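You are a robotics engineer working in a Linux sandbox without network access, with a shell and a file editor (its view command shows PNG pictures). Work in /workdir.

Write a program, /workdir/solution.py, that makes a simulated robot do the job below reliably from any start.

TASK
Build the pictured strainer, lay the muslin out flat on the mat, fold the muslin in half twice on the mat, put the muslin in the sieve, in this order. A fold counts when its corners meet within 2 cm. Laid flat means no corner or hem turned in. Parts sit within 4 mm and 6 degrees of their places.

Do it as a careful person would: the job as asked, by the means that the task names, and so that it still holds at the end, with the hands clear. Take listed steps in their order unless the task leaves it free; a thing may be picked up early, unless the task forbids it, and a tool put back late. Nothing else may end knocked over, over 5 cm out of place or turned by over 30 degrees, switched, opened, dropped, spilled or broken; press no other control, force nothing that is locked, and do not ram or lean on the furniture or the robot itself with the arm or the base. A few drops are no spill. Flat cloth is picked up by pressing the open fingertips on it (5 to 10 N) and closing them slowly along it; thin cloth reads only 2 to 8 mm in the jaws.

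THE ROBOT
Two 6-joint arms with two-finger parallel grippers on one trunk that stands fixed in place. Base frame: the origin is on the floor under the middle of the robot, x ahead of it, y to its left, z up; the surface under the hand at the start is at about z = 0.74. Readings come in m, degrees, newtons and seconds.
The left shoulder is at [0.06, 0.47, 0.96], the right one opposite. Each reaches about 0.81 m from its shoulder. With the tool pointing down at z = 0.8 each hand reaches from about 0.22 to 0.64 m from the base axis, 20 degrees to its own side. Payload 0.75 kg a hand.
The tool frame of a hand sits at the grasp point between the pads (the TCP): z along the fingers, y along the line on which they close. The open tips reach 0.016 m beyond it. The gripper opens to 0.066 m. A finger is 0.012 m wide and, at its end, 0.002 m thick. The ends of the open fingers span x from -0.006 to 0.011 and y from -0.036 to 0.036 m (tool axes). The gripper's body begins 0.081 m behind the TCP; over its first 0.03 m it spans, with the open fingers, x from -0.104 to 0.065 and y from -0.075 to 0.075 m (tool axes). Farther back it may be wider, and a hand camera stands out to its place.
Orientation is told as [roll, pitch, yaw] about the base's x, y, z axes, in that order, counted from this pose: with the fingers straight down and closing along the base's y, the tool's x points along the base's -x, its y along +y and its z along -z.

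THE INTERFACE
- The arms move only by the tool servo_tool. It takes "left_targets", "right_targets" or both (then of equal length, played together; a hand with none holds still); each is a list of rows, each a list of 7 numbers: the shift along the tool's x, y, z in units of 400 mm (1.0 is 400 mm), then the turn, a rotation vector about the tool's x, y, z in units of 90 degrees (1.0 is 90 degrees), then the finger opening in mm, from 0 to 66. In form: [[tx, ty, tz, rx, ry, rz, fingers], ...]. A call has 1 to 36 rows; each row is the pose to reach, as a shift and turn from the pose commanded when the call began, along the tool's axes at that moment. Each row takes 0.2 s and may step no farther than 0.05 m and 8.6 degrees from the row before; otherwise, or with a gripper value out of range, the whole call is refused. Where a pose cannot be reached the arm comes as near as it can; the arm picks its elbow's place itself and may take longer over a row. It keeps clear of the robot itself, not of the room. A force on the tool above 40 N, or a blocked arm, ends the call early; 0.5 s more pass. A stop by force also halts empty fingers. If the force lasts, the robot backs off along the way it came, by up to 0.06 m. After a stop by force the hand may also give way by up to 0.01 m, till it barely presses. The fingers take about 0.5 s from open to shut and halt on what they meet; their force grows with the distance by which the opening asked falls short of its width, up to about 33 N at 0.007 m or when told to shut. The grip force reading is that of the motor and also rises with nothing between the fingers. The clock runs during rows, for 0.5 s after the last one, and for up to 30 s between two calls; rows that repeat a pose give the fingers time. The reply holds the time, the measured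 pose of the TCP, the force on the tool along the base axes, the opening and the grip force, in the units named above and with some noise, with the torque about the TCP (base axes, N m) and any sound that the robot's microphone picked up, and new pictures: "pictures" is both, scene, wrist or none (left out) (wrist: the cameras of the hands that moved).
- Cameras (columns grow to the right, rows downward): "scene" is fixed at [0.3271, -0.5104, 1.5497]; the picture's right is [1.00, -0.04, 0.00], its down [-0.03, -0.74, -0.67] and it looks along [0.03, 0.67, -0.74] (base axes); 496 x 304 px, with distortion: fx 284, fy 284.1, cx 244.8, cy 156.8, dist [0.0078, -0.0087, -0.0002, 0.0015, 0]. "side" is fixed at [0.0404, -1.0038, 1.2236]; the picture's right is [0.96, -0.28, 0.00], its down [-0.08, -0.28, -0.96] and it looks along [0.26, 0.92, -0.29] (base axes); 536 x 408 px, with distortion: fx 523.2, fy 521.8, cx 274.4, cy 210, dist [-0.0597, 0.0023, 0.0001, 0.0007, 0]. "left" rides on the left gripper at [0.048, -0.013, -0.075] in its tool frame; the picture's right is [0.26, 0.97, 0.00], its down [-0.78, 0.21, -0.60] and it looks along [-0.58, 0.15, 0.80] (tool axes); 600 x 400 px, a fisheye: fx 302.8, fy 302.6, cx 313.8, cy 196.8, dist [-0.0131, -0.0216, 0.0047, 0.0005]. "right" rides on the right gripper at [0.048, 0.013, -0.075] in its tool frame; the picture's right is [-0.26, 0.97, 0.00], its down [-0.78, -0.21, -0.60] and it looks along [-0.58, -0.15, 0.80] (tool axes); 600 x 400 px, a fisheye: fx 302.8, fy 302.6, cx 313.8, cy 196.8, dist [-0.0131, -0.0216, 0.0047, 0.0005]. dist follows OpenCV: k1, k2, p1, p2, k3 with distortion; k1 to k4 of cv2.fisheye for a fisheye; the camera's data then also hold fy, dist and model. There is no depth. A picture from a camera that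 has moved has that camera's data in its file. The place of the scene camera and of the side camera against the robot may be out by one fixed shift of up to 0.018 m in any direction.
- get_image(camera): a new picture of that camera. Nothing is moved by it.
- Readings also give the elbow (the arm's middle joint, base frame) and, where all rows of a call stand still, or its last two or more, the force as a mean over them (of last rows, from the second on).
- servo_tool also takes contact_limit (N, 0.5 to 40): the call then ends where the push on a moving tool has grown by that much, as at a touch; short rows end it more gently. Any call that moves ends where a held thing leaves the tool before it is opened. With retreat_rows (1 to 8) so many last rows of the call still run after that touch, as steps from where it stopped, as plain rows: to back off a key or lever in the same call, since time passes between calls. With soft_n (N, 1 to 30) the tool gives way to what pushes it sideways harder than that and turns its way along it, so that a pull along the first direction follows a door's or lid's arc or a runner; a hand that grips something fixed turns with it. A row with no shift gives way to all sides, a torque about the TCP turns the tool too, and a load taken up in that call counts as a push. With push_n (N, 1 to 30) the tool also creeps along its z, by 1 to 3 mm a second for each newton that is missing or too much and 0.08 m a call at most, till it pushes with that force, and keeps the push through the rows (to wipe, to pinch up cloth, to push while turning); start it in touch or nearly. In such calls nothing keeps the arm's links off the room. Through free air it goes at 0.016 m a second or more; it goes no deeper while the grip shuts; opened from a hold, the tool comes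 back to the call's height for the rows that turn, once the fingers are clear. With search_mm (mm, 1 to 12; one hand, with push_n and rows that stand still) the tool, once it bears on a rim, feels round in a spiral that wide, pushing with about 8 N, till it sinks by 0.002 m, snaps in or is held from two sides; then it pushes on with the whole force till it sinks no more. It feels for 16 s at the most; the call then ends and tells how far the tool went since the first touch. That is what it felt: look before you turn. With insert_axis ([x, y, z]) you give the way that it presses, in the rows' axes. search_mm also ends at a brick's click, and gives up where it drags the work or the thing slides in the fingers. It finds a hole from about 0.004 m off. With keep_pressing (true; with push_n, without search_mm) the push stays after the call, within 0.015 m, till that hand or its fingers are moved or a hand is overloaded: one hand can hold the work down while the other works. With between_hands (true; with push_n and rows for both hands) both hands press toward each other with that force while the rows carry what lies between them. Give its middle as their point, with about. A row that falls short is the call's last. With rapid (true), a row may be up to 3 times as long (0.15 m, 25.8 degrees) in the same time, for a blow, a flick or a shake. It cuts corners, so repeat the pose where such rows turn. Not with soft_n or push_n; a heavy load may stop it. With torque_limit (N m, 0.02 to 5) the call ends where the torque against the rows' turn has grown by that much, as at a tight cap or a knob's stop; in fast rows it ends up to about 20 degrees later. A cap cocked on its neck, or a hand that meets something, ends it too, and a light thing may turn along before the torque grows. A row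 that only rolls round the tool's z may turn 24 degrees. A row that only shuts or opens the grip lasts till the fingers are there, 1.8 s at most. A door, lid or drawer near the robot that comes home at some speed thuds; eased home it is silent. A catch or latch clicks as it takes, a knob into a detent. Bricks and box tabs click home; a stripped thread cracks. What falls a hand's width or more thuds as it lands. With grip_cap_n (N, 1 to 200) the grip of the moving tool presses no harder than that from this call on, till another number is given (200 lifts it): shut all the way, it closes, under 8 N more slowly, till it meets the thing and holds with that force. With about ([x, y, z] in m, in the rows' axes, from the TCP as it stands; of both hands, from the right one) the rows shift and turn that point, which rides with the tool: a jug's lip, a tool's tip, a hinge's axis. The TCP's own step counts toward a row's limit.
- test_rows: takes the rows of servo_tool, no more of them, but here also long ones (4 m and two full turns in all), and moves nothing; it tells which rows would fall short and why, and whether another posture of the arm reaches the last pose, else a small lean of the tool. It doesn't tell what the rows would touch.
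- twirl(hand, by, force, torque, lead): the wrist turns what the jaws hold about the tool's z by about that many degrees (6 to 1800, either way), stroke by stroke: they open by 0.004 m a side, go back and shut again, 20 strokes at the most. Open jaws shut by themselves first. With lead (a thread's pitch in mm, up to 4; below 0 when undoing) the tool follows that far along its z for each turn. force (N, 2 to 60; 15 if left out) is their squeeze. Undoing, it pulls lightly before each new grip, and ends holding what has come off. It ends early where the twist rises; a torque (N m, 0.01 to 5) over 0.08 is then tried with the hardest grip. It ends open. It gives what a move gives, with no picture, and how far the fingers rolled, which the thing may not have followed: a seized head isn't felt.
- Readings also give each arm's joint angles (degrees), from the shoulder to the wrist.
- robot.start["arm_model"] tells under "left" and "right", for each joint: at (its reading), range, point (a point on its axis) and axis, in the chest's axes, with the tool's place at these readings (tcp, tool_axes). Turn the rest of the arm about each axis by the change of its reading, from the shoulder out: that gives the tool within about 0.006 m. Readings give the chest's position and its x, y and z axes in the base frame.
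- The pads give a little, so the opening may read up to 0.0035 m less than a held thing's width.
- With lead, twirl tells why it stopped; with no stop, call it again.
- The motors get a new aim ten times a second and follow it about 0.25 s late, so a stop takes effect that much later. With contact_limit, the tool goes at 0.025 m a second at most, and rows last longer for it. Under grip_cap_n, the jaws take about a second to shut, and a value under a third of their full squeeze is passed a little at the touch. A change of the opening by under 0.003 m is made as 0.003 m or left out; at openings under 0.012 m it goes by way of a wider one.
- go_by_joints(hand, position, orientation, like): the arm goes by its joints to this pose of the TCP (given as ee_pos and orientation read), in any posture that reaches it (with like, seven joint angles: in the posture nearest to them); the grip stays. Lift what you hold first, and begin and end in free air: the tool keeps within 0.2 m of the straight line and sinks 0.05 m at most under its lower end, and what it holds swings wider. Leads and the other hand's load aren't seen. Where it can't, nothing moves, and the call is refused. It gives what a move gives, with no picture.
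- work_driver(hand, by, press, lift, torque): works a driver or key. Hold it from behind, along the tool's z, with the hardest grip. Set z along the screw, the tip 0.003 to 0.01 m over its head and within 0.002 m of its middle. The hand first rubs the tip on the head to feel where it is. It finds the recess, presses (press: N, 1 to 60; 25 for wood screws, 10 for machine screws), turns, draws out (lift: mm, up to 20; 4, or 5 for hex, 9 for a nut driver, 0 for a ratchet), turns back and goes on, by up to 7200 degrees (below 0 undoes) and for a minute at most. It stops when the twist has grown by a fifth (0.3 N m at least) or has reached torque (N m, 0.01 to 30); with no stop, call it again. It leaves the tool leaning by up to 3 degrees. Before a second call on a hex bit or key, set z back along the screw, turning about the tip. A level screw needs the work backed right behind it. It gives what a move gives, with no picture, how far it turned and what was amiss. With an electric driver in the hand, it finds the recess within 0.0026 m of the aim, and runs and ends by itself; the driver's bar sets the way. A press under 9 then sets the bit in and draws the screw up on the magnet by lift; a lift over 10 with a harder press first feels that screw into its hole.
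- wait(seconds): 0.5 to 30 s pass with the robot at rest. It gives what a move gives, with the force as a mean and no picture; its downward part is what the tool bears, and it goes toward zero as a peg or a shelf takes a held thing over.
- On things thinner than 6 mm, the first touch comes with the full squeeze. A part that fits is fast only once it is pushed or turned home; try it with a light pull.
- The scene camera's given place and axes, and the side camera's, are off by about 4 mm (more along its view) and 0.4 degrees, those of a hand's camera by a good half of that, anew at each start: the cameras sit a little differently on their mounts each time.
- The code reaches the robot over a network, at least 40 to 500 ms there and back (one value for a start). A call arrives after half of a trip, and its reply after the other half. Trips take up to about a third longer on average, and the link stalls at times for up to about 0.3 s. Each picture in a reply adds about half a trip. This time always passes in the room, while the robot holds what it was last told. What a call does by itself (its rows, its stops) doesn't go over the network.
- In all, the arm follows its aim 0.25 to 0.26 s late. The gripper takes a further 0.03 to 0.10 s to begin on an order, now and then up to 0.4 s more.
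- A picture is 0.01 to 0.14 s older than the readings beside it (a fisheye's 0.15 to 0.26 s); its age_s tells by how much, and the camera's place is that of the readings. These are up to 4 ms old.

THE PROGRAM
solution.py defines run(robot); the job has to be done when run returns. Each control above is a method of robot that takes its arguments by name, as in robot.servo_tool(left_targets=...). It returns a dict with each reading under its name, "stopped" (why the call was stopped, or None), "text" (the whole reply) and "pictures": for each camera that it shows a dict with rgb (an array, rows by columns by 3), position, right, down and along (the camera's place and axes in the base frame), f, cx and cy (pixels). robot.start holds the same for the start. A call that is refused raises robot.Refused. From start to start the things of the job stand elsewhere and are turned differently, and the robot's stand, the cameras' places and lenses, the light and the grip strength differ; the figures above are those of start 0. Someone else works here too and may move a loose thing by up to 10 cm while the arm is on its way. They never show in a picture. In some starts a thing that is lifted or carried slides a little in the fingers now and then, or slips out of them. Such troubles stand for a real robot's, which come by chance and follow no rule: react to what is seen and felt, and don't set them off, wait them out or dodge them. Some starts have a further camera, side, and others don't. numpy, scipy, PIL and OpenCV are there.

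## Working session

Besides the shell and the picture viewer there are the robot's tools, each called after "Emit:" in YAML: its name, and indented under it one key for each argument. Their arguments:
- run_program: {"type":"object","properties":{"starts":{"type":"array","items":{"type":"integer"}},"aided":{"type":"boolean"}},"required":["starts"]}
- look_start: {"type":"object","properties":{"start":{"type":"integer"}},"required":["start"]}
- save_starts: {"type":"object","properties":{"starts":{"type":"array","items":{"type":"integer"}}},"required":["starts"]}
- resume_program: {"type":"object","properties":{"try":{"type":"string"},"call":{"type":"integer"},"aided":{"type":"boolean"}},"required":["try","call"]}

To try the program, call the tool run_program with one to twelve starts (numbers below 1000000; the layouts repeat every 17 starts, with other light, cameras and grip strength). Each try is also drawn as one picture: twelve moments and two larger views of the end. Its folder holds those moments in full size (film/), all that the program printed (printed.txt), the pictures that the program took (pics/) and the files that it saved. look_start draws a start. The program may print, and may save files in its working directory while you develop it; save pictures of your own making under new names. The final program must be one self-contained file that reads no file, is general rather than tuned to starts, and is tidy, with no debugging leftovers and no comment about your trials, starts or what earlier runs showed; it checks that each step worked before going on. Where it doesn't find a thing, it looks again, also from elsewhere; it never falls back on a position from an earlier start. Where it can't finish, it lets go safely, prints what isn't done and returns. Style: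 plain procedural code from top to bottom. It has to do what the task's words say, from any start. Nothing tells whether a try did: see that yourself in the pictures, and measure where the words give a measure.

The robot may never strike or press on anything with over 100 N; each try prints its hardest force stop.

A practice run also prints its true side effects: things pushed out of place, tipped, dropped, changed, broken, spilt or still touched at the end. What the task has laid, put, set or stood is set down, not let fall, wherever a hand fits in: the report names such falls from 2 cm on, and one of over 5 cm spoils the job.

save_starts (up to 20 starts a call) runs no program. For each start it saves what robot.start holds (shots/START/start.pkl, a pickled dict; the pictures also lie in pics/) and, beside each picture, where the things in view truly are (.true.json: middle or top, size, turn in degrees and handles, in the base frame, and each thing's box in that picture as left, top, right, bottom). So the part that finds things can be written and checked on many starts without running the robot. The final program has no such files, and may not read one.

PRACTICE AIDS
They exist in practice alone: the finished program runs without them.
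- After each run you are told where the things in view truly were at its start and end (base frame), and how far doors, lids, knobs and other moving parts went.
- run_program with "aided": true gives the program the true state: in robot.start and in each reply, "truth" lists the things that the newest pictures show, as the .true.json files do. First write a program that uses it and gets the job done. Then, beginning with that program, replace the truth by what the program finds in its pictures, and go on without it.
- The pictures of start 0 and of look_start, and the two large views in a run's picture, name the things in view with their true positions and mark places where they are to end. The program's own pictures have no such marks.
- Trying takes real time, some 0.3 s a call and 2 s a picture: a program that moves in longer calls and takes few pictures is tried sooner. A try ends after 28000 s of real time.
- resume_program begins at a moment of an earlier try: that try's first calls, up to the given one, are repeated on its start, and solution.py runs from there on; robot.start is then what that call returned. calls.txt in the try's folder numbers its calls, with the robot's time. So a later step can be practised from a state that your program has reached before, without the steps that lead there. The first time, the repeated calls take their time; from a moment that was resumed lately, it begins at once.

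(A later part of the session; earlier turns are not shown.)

Emit:
run_program:
  starts: [34,35,36,37,39,40,42,43,46,47,48,50]
  aided: true

```text
start 34: the program ran to its end; ended at 513 s after 180 calls; force stops 0; side effects: none; picture: runs/040_start34/film.png
truly, at the start (base frame, m): strainer base middle [0.334, 0.348, 0.748], turned -89.0 degrees; drip dish middle [0.591, 0.543, 0.76], turned -85.0 degrees; catch can middle [0.506, 0.57, 0.774], turned -85.0 degrees; strainer post middle [0.512, 0.686, 0.81], turned -85.0 degrees; strainer post middle [0.516, 0.642, 0.81], turned -85.0 degrees; strainer post middle [0.572, 0.692, 0.81], turned -85.0 degrees; strainer post middle [0.576, 0.647, 0.81], turned -85.0 degrees; tin hopper middle [0.332, 0.662, 0.784], turned -89.0 degrees; sieve middle [0.544, 0.367, 0.757], turned -97.0 degrees; muslin middle [0.555, -0.253, 0.754], its own corners [[0.544, -0.183, 0.741], [0.49, -0.228, 0.741], [0.584, -0.291, 0.767], [0.629, -0.221, 0.741]], 22% lying open; mat top [0.409, 0.009, 0.744], turned -74.0 degrees; sieve top [0.544, 0.367, 0.744], turned -97.0 degrees; mat middle [0.409, 0.009, 0.742], turned -74.0 degrees; leg board middle [0.549, 0.604, 0.75], turned -85.0 degrees; hopper board middle [0.332, 0.662, 0.772], turned -89.0 degrees
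truly, at the end (base frame, m): strainer base middle [0.334, 0.348, 0.748], turned -89.0 degrees; drip dish middle [0.591, 0.543, 0.76], turned -85.0 degrees; catch can middle [0.506, 0.57, 0.774], turned -85.0 degrees; strainer post middle [0.512, 0.686, 0.81], turned -85.0 degrees; strainer post middle [0.516, 0.642, 0.81], turned -85.0 degrees; strainer post middle [0.572, 0.692, 0.81], turned -85.0 degrees; strainer post middle [0.576, 0.647, 0.81], turned -85.0 degrees; tin hopper middle [0.332, 0.662, 0.784], turned -89.0 degrees; sieve middle [0.544, 0.368, 0.757], turned -97.0 degrees; muslin middle [0.542, 0.367, 0.749], its own corners [[0.5, 0.427, 0.769], [0.49, 0.413, 0.769], [0.503, 0.424, 0.756], [0.498, 0.418, 0.765]], 25% lying open; mat top [0.404, 0.003, 0.744], turned -73.0 degrees; sieve top [0.544, 0.368, 0.744], turned -97.0 degrees; leg board middle [0.549, 0.604, 0.75], turned -85.0 degrees; leaflet middle [0.854, 0.254, 0.873], turned -83.0 degrees; hopper board middle [0.332, 0.662, 0.772], turned -89.0 degrees; mat middle [0.404, 0.003, 0.742], turned -73.0 degrees
wall 2133 cpu 12 [180 513.1] F2 end       L2 270 120 12 | U2  -8   0 21 | U1   0   4 25 | L1 -17   3 25 | spread 21 planar 17

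start 35: the program ran to its end; ended at 533 s after 175 calls; force stops 1, the hardest at 40 N; side effects: none; picture: runs/040_start35/film.png
truly, at the start (base frame, m): strainer base middle [0.338, 0.353, 0.748], turned -87.0 degrees; drip dish middle [0.583, 0.548, 0.76], turned -91.0 degrees; catch can middle [0.502, 0.585, 0.774], turned -91.0 degrees; strainer post middle [0.521, 0.7, 0.81], turned -91.0 degrees; strainer post middle [0.52, 0.655, 0.81], turned -91.0 degrees; strainer post middle [0.581, 0.699, 0.81], turned -91.0 degrees; strainer post middle [0.58, 0.654, 0.81], turned -91.0 degrees; tin hopper middle [0.335, 0.661, 0.784], turned -85.0 degrees; sieve middle [0.57, 0.355, 0.757], turned -97.0 degrees; muslin middle [0.555, -0.253, 0.754], its own corners [[0.544, -0.183, 0.741], [0.49, -0.228, 0.741], [0.584, -0.291, 0.767], [0.629, -0.221, 0.741]], 22% lying open; mat top [0.404, 0.049, 0.744], turned -87.0 degrees; sieve top [0.57, 0.355, 0.744], turned -97.0 degrees; hopper board middle [0.335, 0.661, 0.772], turned -85.0 degrees; mat middle [0.404, 0.049, 0.742], turned -87.0 degrees; yellow t-shirt middle [0.542, 0.881, 0.773], its own corners (two of the hem, then the upper outer ends) [[0.557, 0.925, 0.741], [0.562, 0.87, 0.741], [0.561, 0.782, 0.741], [0.491, 0.926, 0.741]], the middle of its top edge [0.54, 0.851, 0.797], 19% lying open
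truly, at the end (base frame, m): strainer base middle [0.338, 0.353, 0.748], turned -87.0 degrees; drip dish middle [0.583, 0.548, 0.76], turned -91.0 degrees; catch can middle [0.502, 0.585, 0.774], turned -91.0 degrees; strainer post middle [0.521, 0.7, 0.81], turned -91.0 degrees; strainer post middle [0.52, 0.655, 0.81], turned -91.0 degrees; strainer post middle [0.581, 0.699, 0.81], turned -91.0 degrees; strainer post middle [0.58, 0.654, 0.81], turned -91.0 degrees; tin hopper middle [0.335, 0.661, 0.784], turned -85.0 degrees; sieve middle [0.57, 0.355, 0.757], turned -97.0 degrees; muslin middle [0.444, -0.045, 0.75], its own corners [[0.486, 0.029, 0.753], [0.277, -0.076, 0.754], [0.478, -0.132, 0.741], [0.587, 0.015, 0.742]], 72% lying open; mat top [0.4, 0.044, 0.744], turned -88.0 degrees; sieve top [0.57, 0.355, 0.744], turned -97.0 degrees; mat middle [0.4, 0.044, 0.742], turned -88.0 degrees
wall 2107 cpu 13 [175 532.3] LATE

start 36: the program ran to its end; ended at 738 s after 270 calls; force stops 0; side effects: none; picture: runs/040_start36/film.png
truly, at the start (base frame, m): strainer base middle [0.298, 0.404, 0.748], turned -93.0 degrees; drip dish middle [0.596, 0.55, 0.76], turned -85.0 degrees; catch can middle [0.511, 0.578, 0.774], turned -85.0 degrees; strainer post middle [0.517, 0.694, 0.81], turned -85.0 degrees; strainer post middle [0.521, 0.649, 0.81], turned -85.0 degrees; strainer post middle [0.577, 0.699, 0.81], turned -85.0 degrees; strainer post middle [0.581, 0.654, 0.81], turned -85.0 degrees; tin hopper middle [0.342, 0.697, 0.784], turned -93.0 degrees; sieve middle [0.535, 0.376, 0.757], turned -98.0 degrees; muslin middle [0.555, -0.253, 0.754], its own corners [[0.544, -0.183, 0.741], [0.49, -0.228, 0.741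], [0.584, -0.291, 0.767], [0.629, -0.221, 0.741]], 22% lying open; mat top [0.41, 0.046, 0.744], turned -109.0 degrees; sieve top [0.535, 0.376, 0.744], turned -98.0 degrees; mat middle [0.41, 0.046, 0.742], turned -109.0 degrees; leg board middle [0.554, 0.612, 0.75], turned -85.0 degrees; hopper board middle [0.342, 0.697, 0.772], turned -93.0 degrees
truly, at the end (base frame, m): strainer base middle [0.298, 0.404, 0.748], turned -93.0 degrees; drip dish middle [0.596, 0.55, 0.76], turned -85.0 degrees; catch can middle [0.511, 0.578, 0.774], turned -85.0 degrees; strainer post middle [0.517, 0.694, 0.81], turned -85.0 degrees; strainer post middle [0.521, 0.649, 0.81], turned -85.0 degrees; strainer post middle [0.577, 0.699, 0.81], turned -85.0 degrees; strainer post middle [0.581, 0.654, 0.81], turned -85.0 degrees; tin hopper middle [0.342, 0.697, 0.784], turned -93.0 degrees; sieve middle [0.535, 0.376, 0.757], turned -98.0 degrees; muslin middle [0.519, 0.377, 0.751], its own corners [[0.482, 0.439, 0.764], [0.496, 0.431, 0.745], [0.481, 0.419, 0.761], [0.491, 0.44, 0.764]], 24% lying open; mat top [0.406, 0.045, 0.744], turned -108.0 degrees; sieve top [0.535, 0.376, 0.744], turned -98.0 degrees; leg board middle [0.554, 0.612, 0.75], turned -85.0 degrees; leaflet middle [0.841, 0.291, 0.873], turned -107.0 degrees; hopper board middle [0.342, 0.697, 0.772], turned -93.0 degrees; mat middle [0.406, 0.045, 0.742], turned -108.0 degrees
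wall 2788 cpu 16 [270 738.4] F2 end       L2 240 115  1 | U2  -3  16 20 | U1   3  10 20 | L1 -19   3 17 | spread 25 planar 23

start 37: the program ran to its end; ended at 272 s after 91 calls; force stops 0; side effects: none; picture: runs/040_start37/film.png
truly, at the start (base frame, m): strainer base middle [0.322, 0.379, 0.748], turned -101.0 degrees; drip dish middle [0.576, 0.545, 0.76], turned -90.0 degrees; catch can middle [0.494, 0.58, 0.774], turned -90.0 degrees; strainer post middle [0.51, 0.695, 0.81], turned -90.0 degrees; strainer post middle [0.51, 0.65, 0.81], turned -90.0 degrees; strainer post middle [0.57, 0.695, 0.81], turned -90.0 degrees; strainer post middle [0.57, 0.65, 0.81], turned -90.0 degrees; tin hopper middle [0.322, 0.697, 0.784], turned -91.0 degrees; sieve middle [0.553, 0.385, 0.757], turned -94.0 degrees; muslin middle [0.555, -0.253, 0.754], its own corners [[0.544, -0.183, 0.741], [0.49, -0.228, 0.741], [0.584, -0.291, 0.767], [0.629, -0.221, 0.741]], 22% lying open; mat top [0.428, 0.028, 0.744], turned -97.0 degrees; sieve top [0.553, 0.385, 0.744], turned -94.0 degrees; hopper board middle [0.322, 0.697, 0.772], turned -91.0 degrees; mat middle [0.428, 0.028, 0.742], turned -97.0 degrees; yellow t-shirt middle [0.542, 0.881, 0.773], its own corners (two of the hem, then the upper outer ends) [[0.557, 0.925, 0.741], [0.562, 0.87, 0.741], [0.561, 0.782, 0.741], [0.491, 0.926, 0.741]], the middle of its top edge [0.54, 0.851, 0.797], 19% lying open
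truly, at the end (base frame, m): strainer base middle [0.322, 0.379, 0.748], turned -101.0 degrees; drip dish middle [0.576, 0.545, 0.76], turned -90.0 degrees; catch can middle [0.494, 0.58, 0.774], turned -90.0 degrees; strainer post middle [0.51, 0.695, 0.81], turned -90.0 degrees; strainer post middle [0.51, 0.65, 0.81], turned -90.0 degrees; strainer post middle [0.57, 0.695, 0.81], turned -90.0 degrees; strainer post middle [0.57, 0.65, 0.81], turned -90.0 degrees; tin hopper middle [0.322, 0.697, 0.784], turned -91.0 degrees; sieve middle [0.553, 0.385, 0.757], turned -94.0 degrees; muslin middle [0.394, 0.096, 0.75], its own corners [[0.297, -0.042, 0.745], [0.328, 0.13, 0.745], [0.544, 0.175, 0.753], [0.338, 0.16, 0.745]], 46% lying open; mat top [0.448, 0.05, 0.744], turned -98.0 degrees; sieve top [0.553, 0.385, 0.744], turned -94.0 degrees; mat middle [0.448, 0.05, 0.742], turned -98.0 degrees
  File "solution.py", line 2401, in search_cloth
    c = _search(w); checkpoint(w, "seen"); w["_last"] = c
  File "solution.py", line 1578, in search_cloth
    cloth = look_at_cloth(w, target)
  File "solution.py", line 1563, in look_at_cloth
    mat_seen = locate(w, "mat", views, MAT_TOP, 0.0004)
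  File "solution.py", line 1086, in locate
    w["found"].add(name)
    ~^^^^^^^^^
KeyError: 'found'

wall 1336 cpu 7 _seen = locate(w, "mat", views, MAT_TOP, 0.0004)
  File "solution.py", line 1086, in locate
    w["found"].add(name)
    ~^^^^^^^^^
KeyError: 'found'

start 39: the program ran to its end; ended at 418 s after 147 calls; force stops 0; side effects: none; picture: runs/040_start39/film.png
truly, at the start (base frame, m): strainer base middle [0.332, 0.385, 0.748], turned -89.0 degrees; drip dish middle [0.584, 0.542, 0.76], turned -94.0 degrees; catch can middle [0.504, 0.583, 0.774], turned -94.0 degrees; strainer post middle [0.528, 0.697, 0.81], turned -94.0 degrees; strainer post middle [0.525, 0.652, 0.81], turned -94.0 degrees; strainer post middle [0.588, 0.692, 0.81], turned -94.0 degrees; strainer post middle [0.585, 0.647, 0.81], turned -94.0 degrees; tin hopper middle [0.314, 0.655, 0.784], turned -90.0 degrees; sieve middle [0.532, 0.363, 0.757], turned -87.0 degrees; muslin middle [0.555, -0.253, 0.754], its own corners [[0.544, -0.183, 0.741], [0.49, -0.228, 0.741], [0.584, -0.291, 0.767], [0.629, -0.221, 0.741]], 22% lying open; mat top [0.396, 0.011, 0.744], turned -77.0 degrees; sieve top [0.532, 0.363, 0.744], turned -87.0 degrees; mat middle [0.396, 0.011, 0.742], turned -77.0 degrees; hopper board middle [0.314, 0.655, 0.772], turned -90.0 degrees; leg board middle [0.552, 0.61, 0.75], turned -94.0 degrees
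truly, at the end (base frame, m): strainer base middle [0.332, 0.385, 0.748], turned -89.0 degrees; drip dish middle [0.584, 0.542, 0.76], turned -94.0 degrees; catch can middle [0.504, 0.583, 0.774], turned -94.0 degrees; strainer post middle [0.528, 0.697, 0.81], turned -94.0 degrees; strainer post middle [0.525, 0.652, 0.81], turned -94.0 degrees; strainer post middle [0.588, 0.692, 0.81], turned -94.0 degrees; strainer post middle [0.585, 0.647, 0.81], turned -94.0 degrees; tin hopper middle [0.314, 0.655, 0.784], turned -90.0 degrees; sieve middle [0.532, 0.363, 0.757], turned -87.0 degrees; muslin middle [0.517, 0.357, 0.757], its own corners [[0.445, 0.33, 0.741], [0.567, 0.409, 0.768], [0.565, 0.424, 0.758], [0.579, 0.416, 0.762]], 29% lying open; mat top [0.396, 0.008, 0.744], turned -77.0 degrees; sieve top [0.532, 0.363, 0.744], turned -87.0 degrees; leg board middle [0.552, 0.61, 0.75], turned -94.0 degrees; leaflet middle [0.87, 0.305, 0.873], turned -78.0 degrees; hopper board middle [0.314, 0.655, 0.772], turned -90.0 degrees; mat middle [0.396, 0.008, 0.742], turned -77.0 degrees
truly, parts that move: gift box right lid wing turns from 90 (shut) to 0 (open) degrees: 0 at the start, 0 to 0 on the way, 0 at the end; gift box right back ear turns from 90 (shut) to 0 (open) degrees: 0 at the start, 0 to 0 on the way, 0 at the end
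wall 1636 cpu 9 [147 417.8] F2 end       L2 319  71 18 | U2  -4  16 14 | U1 -13   4 24 | L1-154  41 -3 | spread 161 planar 159

start 40: the program ran to its end; ended at 484 s after 179 calls; force stops 0; side effects: none; picture: runs/040_start40/film.png
truly, at the start (base frame, m): strainer base middle [0.317, 0.357, 0.748], turned -92.0 degrees; drip dish middle [0.571, 0.547, 0.76], turned -94.0 degrees; catch can middle [0.492, 0.589, 0.774], turned -94.0 degrees; strainer post middle [0.517, 0.702, 0.81], turned -94.0 degrees; strainer post middle [0.513, 0.657, 0.81], turned -94.0 degrees; strainer post middle [0.577, 0.697, 0.81], turned -94.0 degrees; strainer post middle [0.573, 0.653, 0.81], turned -94.0 degrees; tin hopper middle [0.335, 0.638, 0.784], turned -90.0 degrees; sieve middle [0.534, 0.366, 0.757], turned -75.0 degrees; muslin middle [0.555, -0.253, 0.754], its own corners [[0.544, -0.183, 0.741], [0.49, -0.228, 0.741], [0.584, -0.291, 0.767], [0.629, -0.221, 0.741]], 22% lying open; mat top [0.397, 0.057, 0.744], turned -89.0 degrees; sieve top [0.534, 0.366, 0.744], turned -75.0 degrees; mat middle [0.397, 0.057, 0.742], turned -89.0 degrees; hopper board middle [0.335, 0.638, 0.772], turned -90.0 degrees; yellow t-shirt middle [0.542, 0.881, 0.773], its own corners (two of the hem, then the upper outer ends) [[0.557, 0.925, 0.741], [0.562, 0.87, 0.741], [0.561, 0.782, 0.741], [0.491, 0.926, 0.741]], the middle of its top edge [0.54, 0.851, 0.797], 19% lying open
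truly, at the end (base frame, m): strainer base middle [0.317, 0.357, 0.748], turned -92.0 degrees; drip dish middle [0.571, 0.547, 0.76], turned -94.0 degrees; catch can middle [0.492, 0.589, 0.774], turned -94.0 degrees; strainer post middle [0.517, 0.702, 0.81], turned -94.0 degrees; strainer post middle [0.513, 0.657, 0.81], turned -94.0 degrees; strainer post middle [0.577, 0.697, 0.81], turned -94.0 degrees; strainer post middle [0.573, 0.653, 0.81], turned -94.0 degrees; tin hopper middle [0.335, 0.638, 0.784], turned -90.0 degrees; sieve middle [0.534, 0.366, 0.757], turned -75.0 degrees; muslin middle [0.493, 0.356, 0.759], its own corners [[0.581, 0.308, 0.751], [0.402, 0.315, 0.743], [0.401, 0.309, 0.749], [0.587, 0.323, 0.749]], 32% lying open; mat top [0.409, 0.044, 0.744], turned -87.0 degrees; sieve top [0.534, 0.366, 0.744], turned -75.0 degrees; leg board middle [0.54, 0.615, 0.75], turned -94.0 degrees; hopper board middle [0.335, 0.638, 0.772], turned -90.0 degrees; leaflet middle [0.886, 0.316, 0.873], turned -93.0 degrees; mat middle [0.409, 0.044, 0.742], turned -87.0 degrees
wall 1827 cpu 11 [179 484.0] F2 end       L2  69-259 -1 | U2  -5   3  5 | U1 133 128  5 | L1 118 134  7 | spread 187 planar 187

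start 42: the program ran to its end; ended at 581 s after 184 calls; force stops 0; side effects: none; picture: runs/040_start42/film.png
truly, at the start (base frame, m): strainer base middle [0.311, 0.392, 0.748], turned -99.0 degrees; drip dish middle [0.596, 0.557, 0.76], turned -85.0 degrees; catch can middle [0.511, 0.585, 0.774], turned -85.0 degrees; strainer post middle [0.518, 0.701, 0.81], turned -85.0 degrees; strainer post middle [0.522, 0.656, 0.81], turned -85.0 degrees; strainer post middle [0.578, 0.706, 0.81], turned -85.0 degrees; strainer post middle [0.582, 0.661, 0.81], turned -85.0 degrees; tin hopper middle [0.318, 0.679, 0.784], turned -96.0 degrees; sieve middle [0.545, 0.365, 0.757], turned -104.0 degrees; muslin middle [0.555, -0.253, 0.754], its own corners [[0.544, -0.183, 0.741], [0.49, -0.228, 0.741], [0.584, -0.291, 0.767], [0.629, -0.221, 0.741]], 22% lying open; mat top [0.381, 0.051, 0.744], turned -83.0 degrees; sieve top [0.545, 0.365, 0.744], turned -104.0 degrees; mat middle [0.381, 0.051, 0.742], turned -83.0 degrees; hopper board middle [0.318, 0.679, 0.772], turned -96.0 degrees; yellow t-shirt middle [0.542, 0.881, 0.773], its own corners (two of the hem, then the upper outer ends) [[0.557, 0.925, 0.741], [0.562, 0.87, 0.741], [0.561, 0.782, 0.741], [0.491, 0.926, 0.741]], the middle of its top edge [0.54, 0.851, 0.797], 19% lying open
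truly, at the end (base frame, m): strainer base middle [0.311, 0.392, 0.748], turned -99.0 degrees; drip dish middle [0.596, 0.557, 0.76], turned -85.0 degrees; catch can middle [0.511, 0.585, 0.774], turned -85.0 degrees; strainer post middle [0.518, 0.701, 0.81], turned -85.0 degrees; strainer post middle [0.522, 0.656, 0.81], turned -85.0 degrees; strainer post middle [0.578, 0.706, 0.81], turned -85.0 degrees; strainer post middle [0.582, 0.661, 0.81], turned -85.0 degrees; tin hopper middle [0.318, 0.679, 0.784], turned -96.0 degrees; sieve middle [0.545, 0.365, 0.757], turned -104.0 degrees; muslin middle [0.552, 0.359, 0.748], its own corners [[0.618, 0.406, 0.751], [0.617, 0.405, 0.75], [0.612, 0.394, 0.757], [0.613, 0.401, 0.751]], 26% lying open; mat top [0.38, 0.05, 0.744], turned -82.0 degrees; sieve top [0.545, 0.365, 0.744], turned -104.0 degrees; leg board middle [0.555, 0.619, 0.75], turned -85.0 degrees; leaflet middle [0.827, 0.248, 0.873], turned -78.0 degrees; mat middle [0.38, 0.05, 0.742], turned -82.0 degrees; hopper board middle [0.318, 0.679, 0.772], turned -96.0 degrees
wall 2277 cpu 13 [184 580.9] F2 end       L2 312-100  6 | U2   1   0  7 | U1  -6  -1  7 | L1 -12   3 13 | spread 15 planar 13

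start 43: the program ran to its end; ended at 557 s after 192 calls; force stops 0; side effects: none; picture: runs/040_start43/film.png
truly, at the start (base frame, m): strainer base middle [0.334, 0.371, 0.748], turned -91.0 degrees; drip dish middle [0.575, 0.546, 0.76], turned -89.0 degrees; catch can middle [0.492, 0.58, 0.774], turned -89.0 degrees; strainer post middle [0.507, 0.695, 0.81], turned -89.0 degrees; strainer post middle [0.507, 0.65, 0.81], turned -89.0 degrees; strainer post middle [0.567, 0.696, 0.81], turned -89.0 degrees; strainer post middle [0.567, 0.651, 0.81], turned -89.0 degrees; tin hopper middle [0.324, 0.645, 0.784], turned -79.0 degrees; sieve middle [0.54, 0.351, 0.757], turned -93.0 degrees; muslin middle [0.555, -0.253, 0.754], its own corners [[0.544, -0.183, 0.741], [0.49, -0.228, 0.741], [0.584, -0.291, 0.767], [0.629, -0.221, 0.741]], 22% lying open; mat top [0.424, 0.059, 0.744], turned -97.0 degrees; sieve top [0.54, 0.351, 0.744], turned -93.0 degrees; hopper board middle [0.324, 0.645, 0.772], turned -79.0 degrees; mat middle [0.424, 0.059, 0.742], turned -97.0 degrees; leg board middle [0.538, 0.61, 0.75], turned -89.0 degrees
truly, at the end (base frame, m): strainer base middle [0.334, 0.371, 0.748], turned -91.0 degrees; drip dish middle [0.575, 0.546, 0.76], turned -89.0 degrees; catch can middle [0.492, 0.58, 0.774], turned -89.0 degrees; strainer post middle [0.507, 0.695, 0.81], turned -89.0 degrees; strainer post middle [0.507, 0.65, 0.81], turned -89.0 degrees; strainer post middle [0.567, 0.696, 0.81], turned -89.0 degrees; strainer post middle [0.567, 0.651, 0.81], turned -89.0 degrees; tin hopper middle [0.324, 0.645, 0.784], turned -79.0 degrees; sieve middle [0.54, 0.351, 0.757], turned -93.0 degrees; muslin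 middle [0.555, 0.369, 0.758], its own corners [[0.481, 0.398, 0.749], [0.501, 0.409, 0.746], [0.486, 0.39, 0.754], [0.496, 0.408, 0.758]], 17% lying open; mat top [0.421, 0.061, 0.744], turned -97.0 degrees; sieve top [0.54, 0.351, 0.744], turned -93.0 degrees; leg board middle [0.538, 0.61, 0.75], turned -89.0 degrees; leaflet middle [0.833, 0.327, 0.873], turned -94.0 degrees; mat middle [0.421, 0.061, 0.742], turned -97.0 degrees; hopper board middle [0.324, 0.645, 0.772], turned -79.0 degrees
wall 2168 cpu 12 [192 557.0] F2 end       L2 216  71  2 | U2 -21   9  5 | U1  -4   3 14 | L1 -24   1 10 | spread 25 planar 24

start 46: the program ran to its end; ended at 669 s after 227 calls; force stops 0; side effects: folding mat was pushed out of place; picture: runs/040_start46/film.png
truly, at the start (base frame, m): strainer base middle [0.32, 0.392, 0.748], turned -89.0 degrees; drip dish middle [0.57, 0.553, 0.76], turned -90.0 degrees; catch can middle [0.488, 0.588, 0.774], turned -90.0 degrees; strainer post middle [0.504, 0.703, 0.81], turned -90.0 degrees; strainer post middle [0.504, 0.658, 0.81], turned -90.0 degrees; strainer post middle [0.564, 0.703, 0.81], turned -90.0 degrees; strainer post middle [0.564, 0.658, 0.81], turned -90.0 degrees; tin hopper middle [0.338, 0.663, 0.784], turned -88.0 degrees; sieve middle [0.56, 0.37, 0.757], turned -89.0 degrees; muslin middle [0.555, -0.253, 0.754], its own corners [[0.544, -0.183, 0.741], [0.49, -0.228, 0.741], [0.584, -0.291, 0.767], [0.629, -0.221, 0.741]], 22% lying open; mat top [0.439, 0.06, 0.744], turned -70.0 degrees; sieve top [0.56, 0.37, 0.744], turned -89.0 degrees; mat middle [0.439, 0.06, 0.742], turned -70.0 degrees; leg board middle [0.534, 0.618, 0.75], turned -90.0 degrees; hopper board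 middle [0.338, 0.663, 0.772], turned -88.0 degrees
truly, at the end (base frame, m): strainer base middle [0.32, 0.392, 0.748], turned -89.0 degrees; drip dish middle [0.57, 0.553, 0.76], turned -90.0 degrees; catch can middle [0.488, 0.588, 0.774], turned -90.0 degrees; strainer post middle [0.504, 0.703, 0.81], turned -90.0 degrees; strainer post middle [0.504, 0.658, 0.81], turned -90.0 degrees; strainer post middle [0.564, 0.703, 0.81], turned -90.0 degrees; strainer post middle [0.564, 0.658, 0.81], turned -90.0 degrees; tin hopper middle [0.338, 0.663, 0.784], turned -88.0 degrees; sieve middle [0.56, 0.37, 0.757], turned -89.0 degrees; muslin middle [0.475, 0.026, 0.749], its own corners [[0.461, 0.114, 0.753], [0.467, 0.115, 0.751], [0.493, 0.091, 0.753], [0.493, 0.092, 0.752]], 29% lying open; mat top [0.45, -0.02, 0.744], turned -73.0 degrees; sieve top [0.56, 0.37, 0.744], turned -89.0 degrees; mat middle [0.45, -0.02, 0.742], turned -73.0 degrees
  File "solution.py", line 2401, in search_cloth
    c = _search(w); checkpoint(w, "seen"); w["_last"] = c
  File "solution.py", line 1578, in search_cloth
    cloth = look_at_cloth(w, target)
  File "solution.py", line 1563, in look_at_cloth
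    mat_seen = locate(w, "mat", views, MAT_TOP, 0.0004)
  File "solution.py", line 1086, in locate
    w["found"].add(name)
    ~^^^^^^^^^
KeyError: 'found'

wall 2623 cpu 16 _seen = locate(w, "mat", views, MAT_TOP, 0.0004)
  File "solution.py", line 1086, in locate
    w["found"].add(name)
    ~^^^^^^^^^
KeyError: 'found'

start 47: the program ran to its end; ended at 516 s after 182 calls; force stops 0; side effects: none; picture: runs/040_start47/film.png
truly, at the start (base frame, m): strainer base middle [0.315, 0.342, 0.748], turned -91.0 degrees; drip dish middle [0.577, 0.543, 0.76], turned -91.0 degrees; catch can middle [0.495, 0.579, 0.774], turned -91.0 degrees; strainer post middle [0.513, 0.694, 0.81], turned -91.0 degrees; strainer post middle [0.512, 0.649, 0.81], turned -91.0 degrees; strainer post middle [0.573, 0.693, 0.81], turned -91.0 degrees; strainer post middle [0.572, 0.648, 0.81], turned -91.0 degrees; tin hopper middle [0.316, 0.659, 0.784], turned -83.0 degrees; sieve middle [0.575, 0.348, 0.757], turned -87.0 degrees; muslin middle [0.555, -0.253, 0.754], its own corners [[0.544, -0.183, 0.741], [0.49, -0.228, 0.741], [0.584, -0.291, 0.767], [0.629, -0.221, 0.741]], 22% lying open; mat top [0.403, 0.031, 0.744], turned -98.0 degrees; sieve top [0.575, 0.348, 0.744], turned -87.0 degrees; mat middle [0.403, 0.031, 0.742], turned -98.0 degrees; hopper board middle [0.316, 0.659, 0.772], turned -83.0 degrees; yellow t-shirt middle [0.542, 0.881, 0.773], its own corners (two of the hem, then the upper outer ends) [[0.557, 0.925, 0.741], [0.562, 0.87, 0.741], [0.561, 0.782, 0.741], [0.491, 0.926, 0.741]], the middle of its top edge [0.54, 0.851, 0.797], 19% lying open; leg board middle [0.542, 0.608, 0.75], turned -91.0 degrees
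truly, at the end (base frame, m): strainer base middle [0.315, 0.342, 0.748], turned -91.0 degrees; drip dish middle [0.577, 0.543, 0.76], turned -91.0 degrees; catch can middle [0.495, 0.579, 0.774], turned -91.0 degrees; strainer post middle [0.513, 0.694, 0.81], turned -91.0 degrees; strainer post middle [0.512, 0.649, 0.81], turned -91.0 degrees; strainer post middle [0.573, 0.693, 0.81], turned -91.0 degrees; strainer post middle [0.572, 0.648, 0.81], turned -91.0 degrees; tin hopper middle [0.316, 0.659, 0.784], turned -83.0 degrees; sieve middle [0.575, 0.348, 0.757], turned -87.0 degrees; muslin middle [0.34, 0.005, 0.754], its own corners [[0.423, 0.044, 0.745], [0.383, -0.015, 0.75], [0.414, -0.041, 0.745], [0.361, -0.053, 0.745]], 27% lying open; mat top [0.402, 0.031, 0.744], turned -99.0 degrees; sieve top [0.575, 0.348, 0.744], turned -87.0 degrees; mat middle [0.402, 0.031, 0.742], turned -99.0 degrees
wall 2024 cpu 15 [182 516.2] LATE

start 48: the program ran to its end; ended at 560 s after 183 calls; force stops 0; side effects: none; picture: runs/040_start48/film.png
truly, at the start (base frame, m): strainer base middle [0.327, 0.362, 0.748], turned -87.0 degrees; drip dish middle [0.574, 0.537, 0.76], turned -90.0 degrees; catch can middle [0.492, 0.571, 0.774], turned -90.0 degrees; strainer post middle [0.507, 0.686, 0.81], turned -90.0 degrees; strainer post middle [0.507, 0.641, 0.81], turned -90.0 degrees; strainer post middle [0.567, 0.687, 0.81], turned -90.0 degrees; strainer post middle [0.567, 0.642, 0.81], turned -90.0 degrees; tin hopper middle [0.341, 0.628, 0.784], turned -91.0 degrees; sieve middle [0.58, 0.375, 0.757], turned -86.0 degrees; muslin middle [0.555, -0.253, 0.754], its own corners [[0.544, -0.183, 0.741], [0.49, -0.228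, 0.741], [0.584, -0.291, 0.767], [0.629, -0.221, 0.741]], 22% lying open; mat top [0.408, 0.027, 0.744], turned -69.0 degrees; sieve top [0.58, 0.375, 0.744], turned -86.0 degrees; mat middle [0.408, 0.027, 0.742], turned -69.0 degrees; hopper board middle [0.341, 0.628, 0.772], turned -91.0 degrees; yellow t-shirt middle [0.542, 0.881, 0.773], its own corners (two of the hem, then the upper outer ends) [[0.557, 0.925, 0.741], [0.562, 0.87, 0.741], [0.561, 0.782, 0.741], [0.491, 0.926, 0.741]], the middle of its top edge [0.54, 0.851, 0.797], 19% lying open; leg board middle [0.537, 0.601, 0.75], turned -90.0 degrees
truly, at the end (base frame, m): strainer base middle [0.327, 0.362, 0.748], turned -87.0 degrees; drip dish middle [0.574, 0.537, 0.76], turned -90.0 degrees; catch can middle [0.492, 0.571, 0.774], turned -90.0 degrees; strainer post middle [0.507, 0.686, 0.81], turned -90.0 degrees; strainer post middle [0.507, 0.641, 0.81], turned -90.0 degrees; strainer post middle [0.567, 0.687, 0.81], turned -90.0 degrees; strainer post middle [0.567, 0.642, 0.81], turned -90.0 degrees; tin hopper middle [0.341, 0.628, 0.784], turned -91.0 degrees; sieve middle [0.58, 0.375, 0.757], turned -86.0 degrees; muslin middle [0.434, 0.015, 0.747], its own corners [[0.312, -0.044, 0.751], [0.459, 0.126, 0.745], [0.495, 0.142, 0.75], [0.32, -0.016, 0.75]], 52% lying open; mat top [0.433, 0.01, 0.744], turned -67.0 degrees; sieve top [0.58, 0.375, 0.744], turned -86.0 degrees; mat middle [0.433, 0.01, 0.742], turned -67.0 degrees
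wall 2172 cpu 14 [183 559.7] LATE

start 50: the program ran to its end; ended at 761 s after 266 calls; force stops 1, the hardest at 40 N; side effects: none; picture: runs/040_start50/film.png
truly, at the start (base frame, m): strainer base middle [0.327, 0.392, 0.748], turned -84.0 degrees; drip dish middle [0.583, 0.535, 0.76], turned -94.0 degrees; catch can middle [0.504, 0.576, 0.774], turned -94.0 degrees; strainer post middle [0.528, 0.69, 0.81], turned -94.0 degrees; strainer post middle [0.525, 0.645, 0.81], turned -94.0 degrees; strainer post middle [0.588, 0.685, 0.81], turned -94.0 degrees; strainer post middle [0.585, 0.64, 0.81], turned -94.0 degrees; tin hopper middle [0.331, 0.672, 0.784], turned -85.0 degrees; sieve middle [0.546, 0.359, 0.757], turned -88.0 degrees; muslin middle [0.555, -0.253, 0.754], its own corners [[0.544, -0.183, 0.741], [0.49, -0.228, 0.741], [0.584, -0.291, 0.767], [0.629, -0.221, 0.741]], 22% lying open; mat top [0.433, 0.051, 0.744], turned -97.0 degrees; sieve top [0.546, 0.359, 0.744], turned -88.0 degrees; mat middle [0.433, 0.051, 0.742], turned -97.0 degrees; leg board middle [0.552, 0.603, 0.75], turned -94.0 degrees; hopper board middle [0.331, 0.672, 0.772], turned -85.0 degrees
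truly, at the end (base frame, m): strainer base middle [0.327, 0.392, 0.748], turned -84.0 degrees; drip dish middle [0.583, 0.535, 0.76], turned -94.0 degrees; catch can middle [0.504, 0.576, 0.774], turned -94.0 degrees; strainer post middle [0.528, 0.69, 0.81], turned -94.0 degrees; strainer post middle [0.525, 0.645, 0.81], turned -94.0 degrees; strainer post middle [0.588, 0.685, 0.81], turned -94.0 degrees; strainer post middle [0.585, 0.64, 0.81], turned -94.0 degrees; tin hopper middle [0.331, 0.672, 0.784], turned -85.0 degrees; sieve middle [0.546, 0.359, 0.757], turned -88.0 degrees; muslin middle [0.549, 0.369, 0.749], its own corners [[0.598, 0.416, 0.746], [0.572, 0.43, 0.764], [0.603, 0.428, 0.761], [0.597, 0.414, 0.747]], 27% lying open; mat top [0.43, 0.048, 0.744], turned -97.0 degrees; sieve top [0.546, 0.359, 0.744], turned -88.0 degrees; leg board middle [0.552, 0.603, 0.75], turned -94.0 degrees; leaflet middle [0.857, 0.299, 0.873], turned -99.0 degrees; mat middle [0.43, 0.048, 0.742], turned -97.0 degrees; hopper board middle [0.331, 0.672, 0.772], turned -85.0 degrees
wall 2917 cpu 18 [266 761.4] F2 end       L2 269  60  2 | U2  -2  -1  3 | U1  12   4 17 | L1  -7  29 20 | spread 35 planar 31
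```

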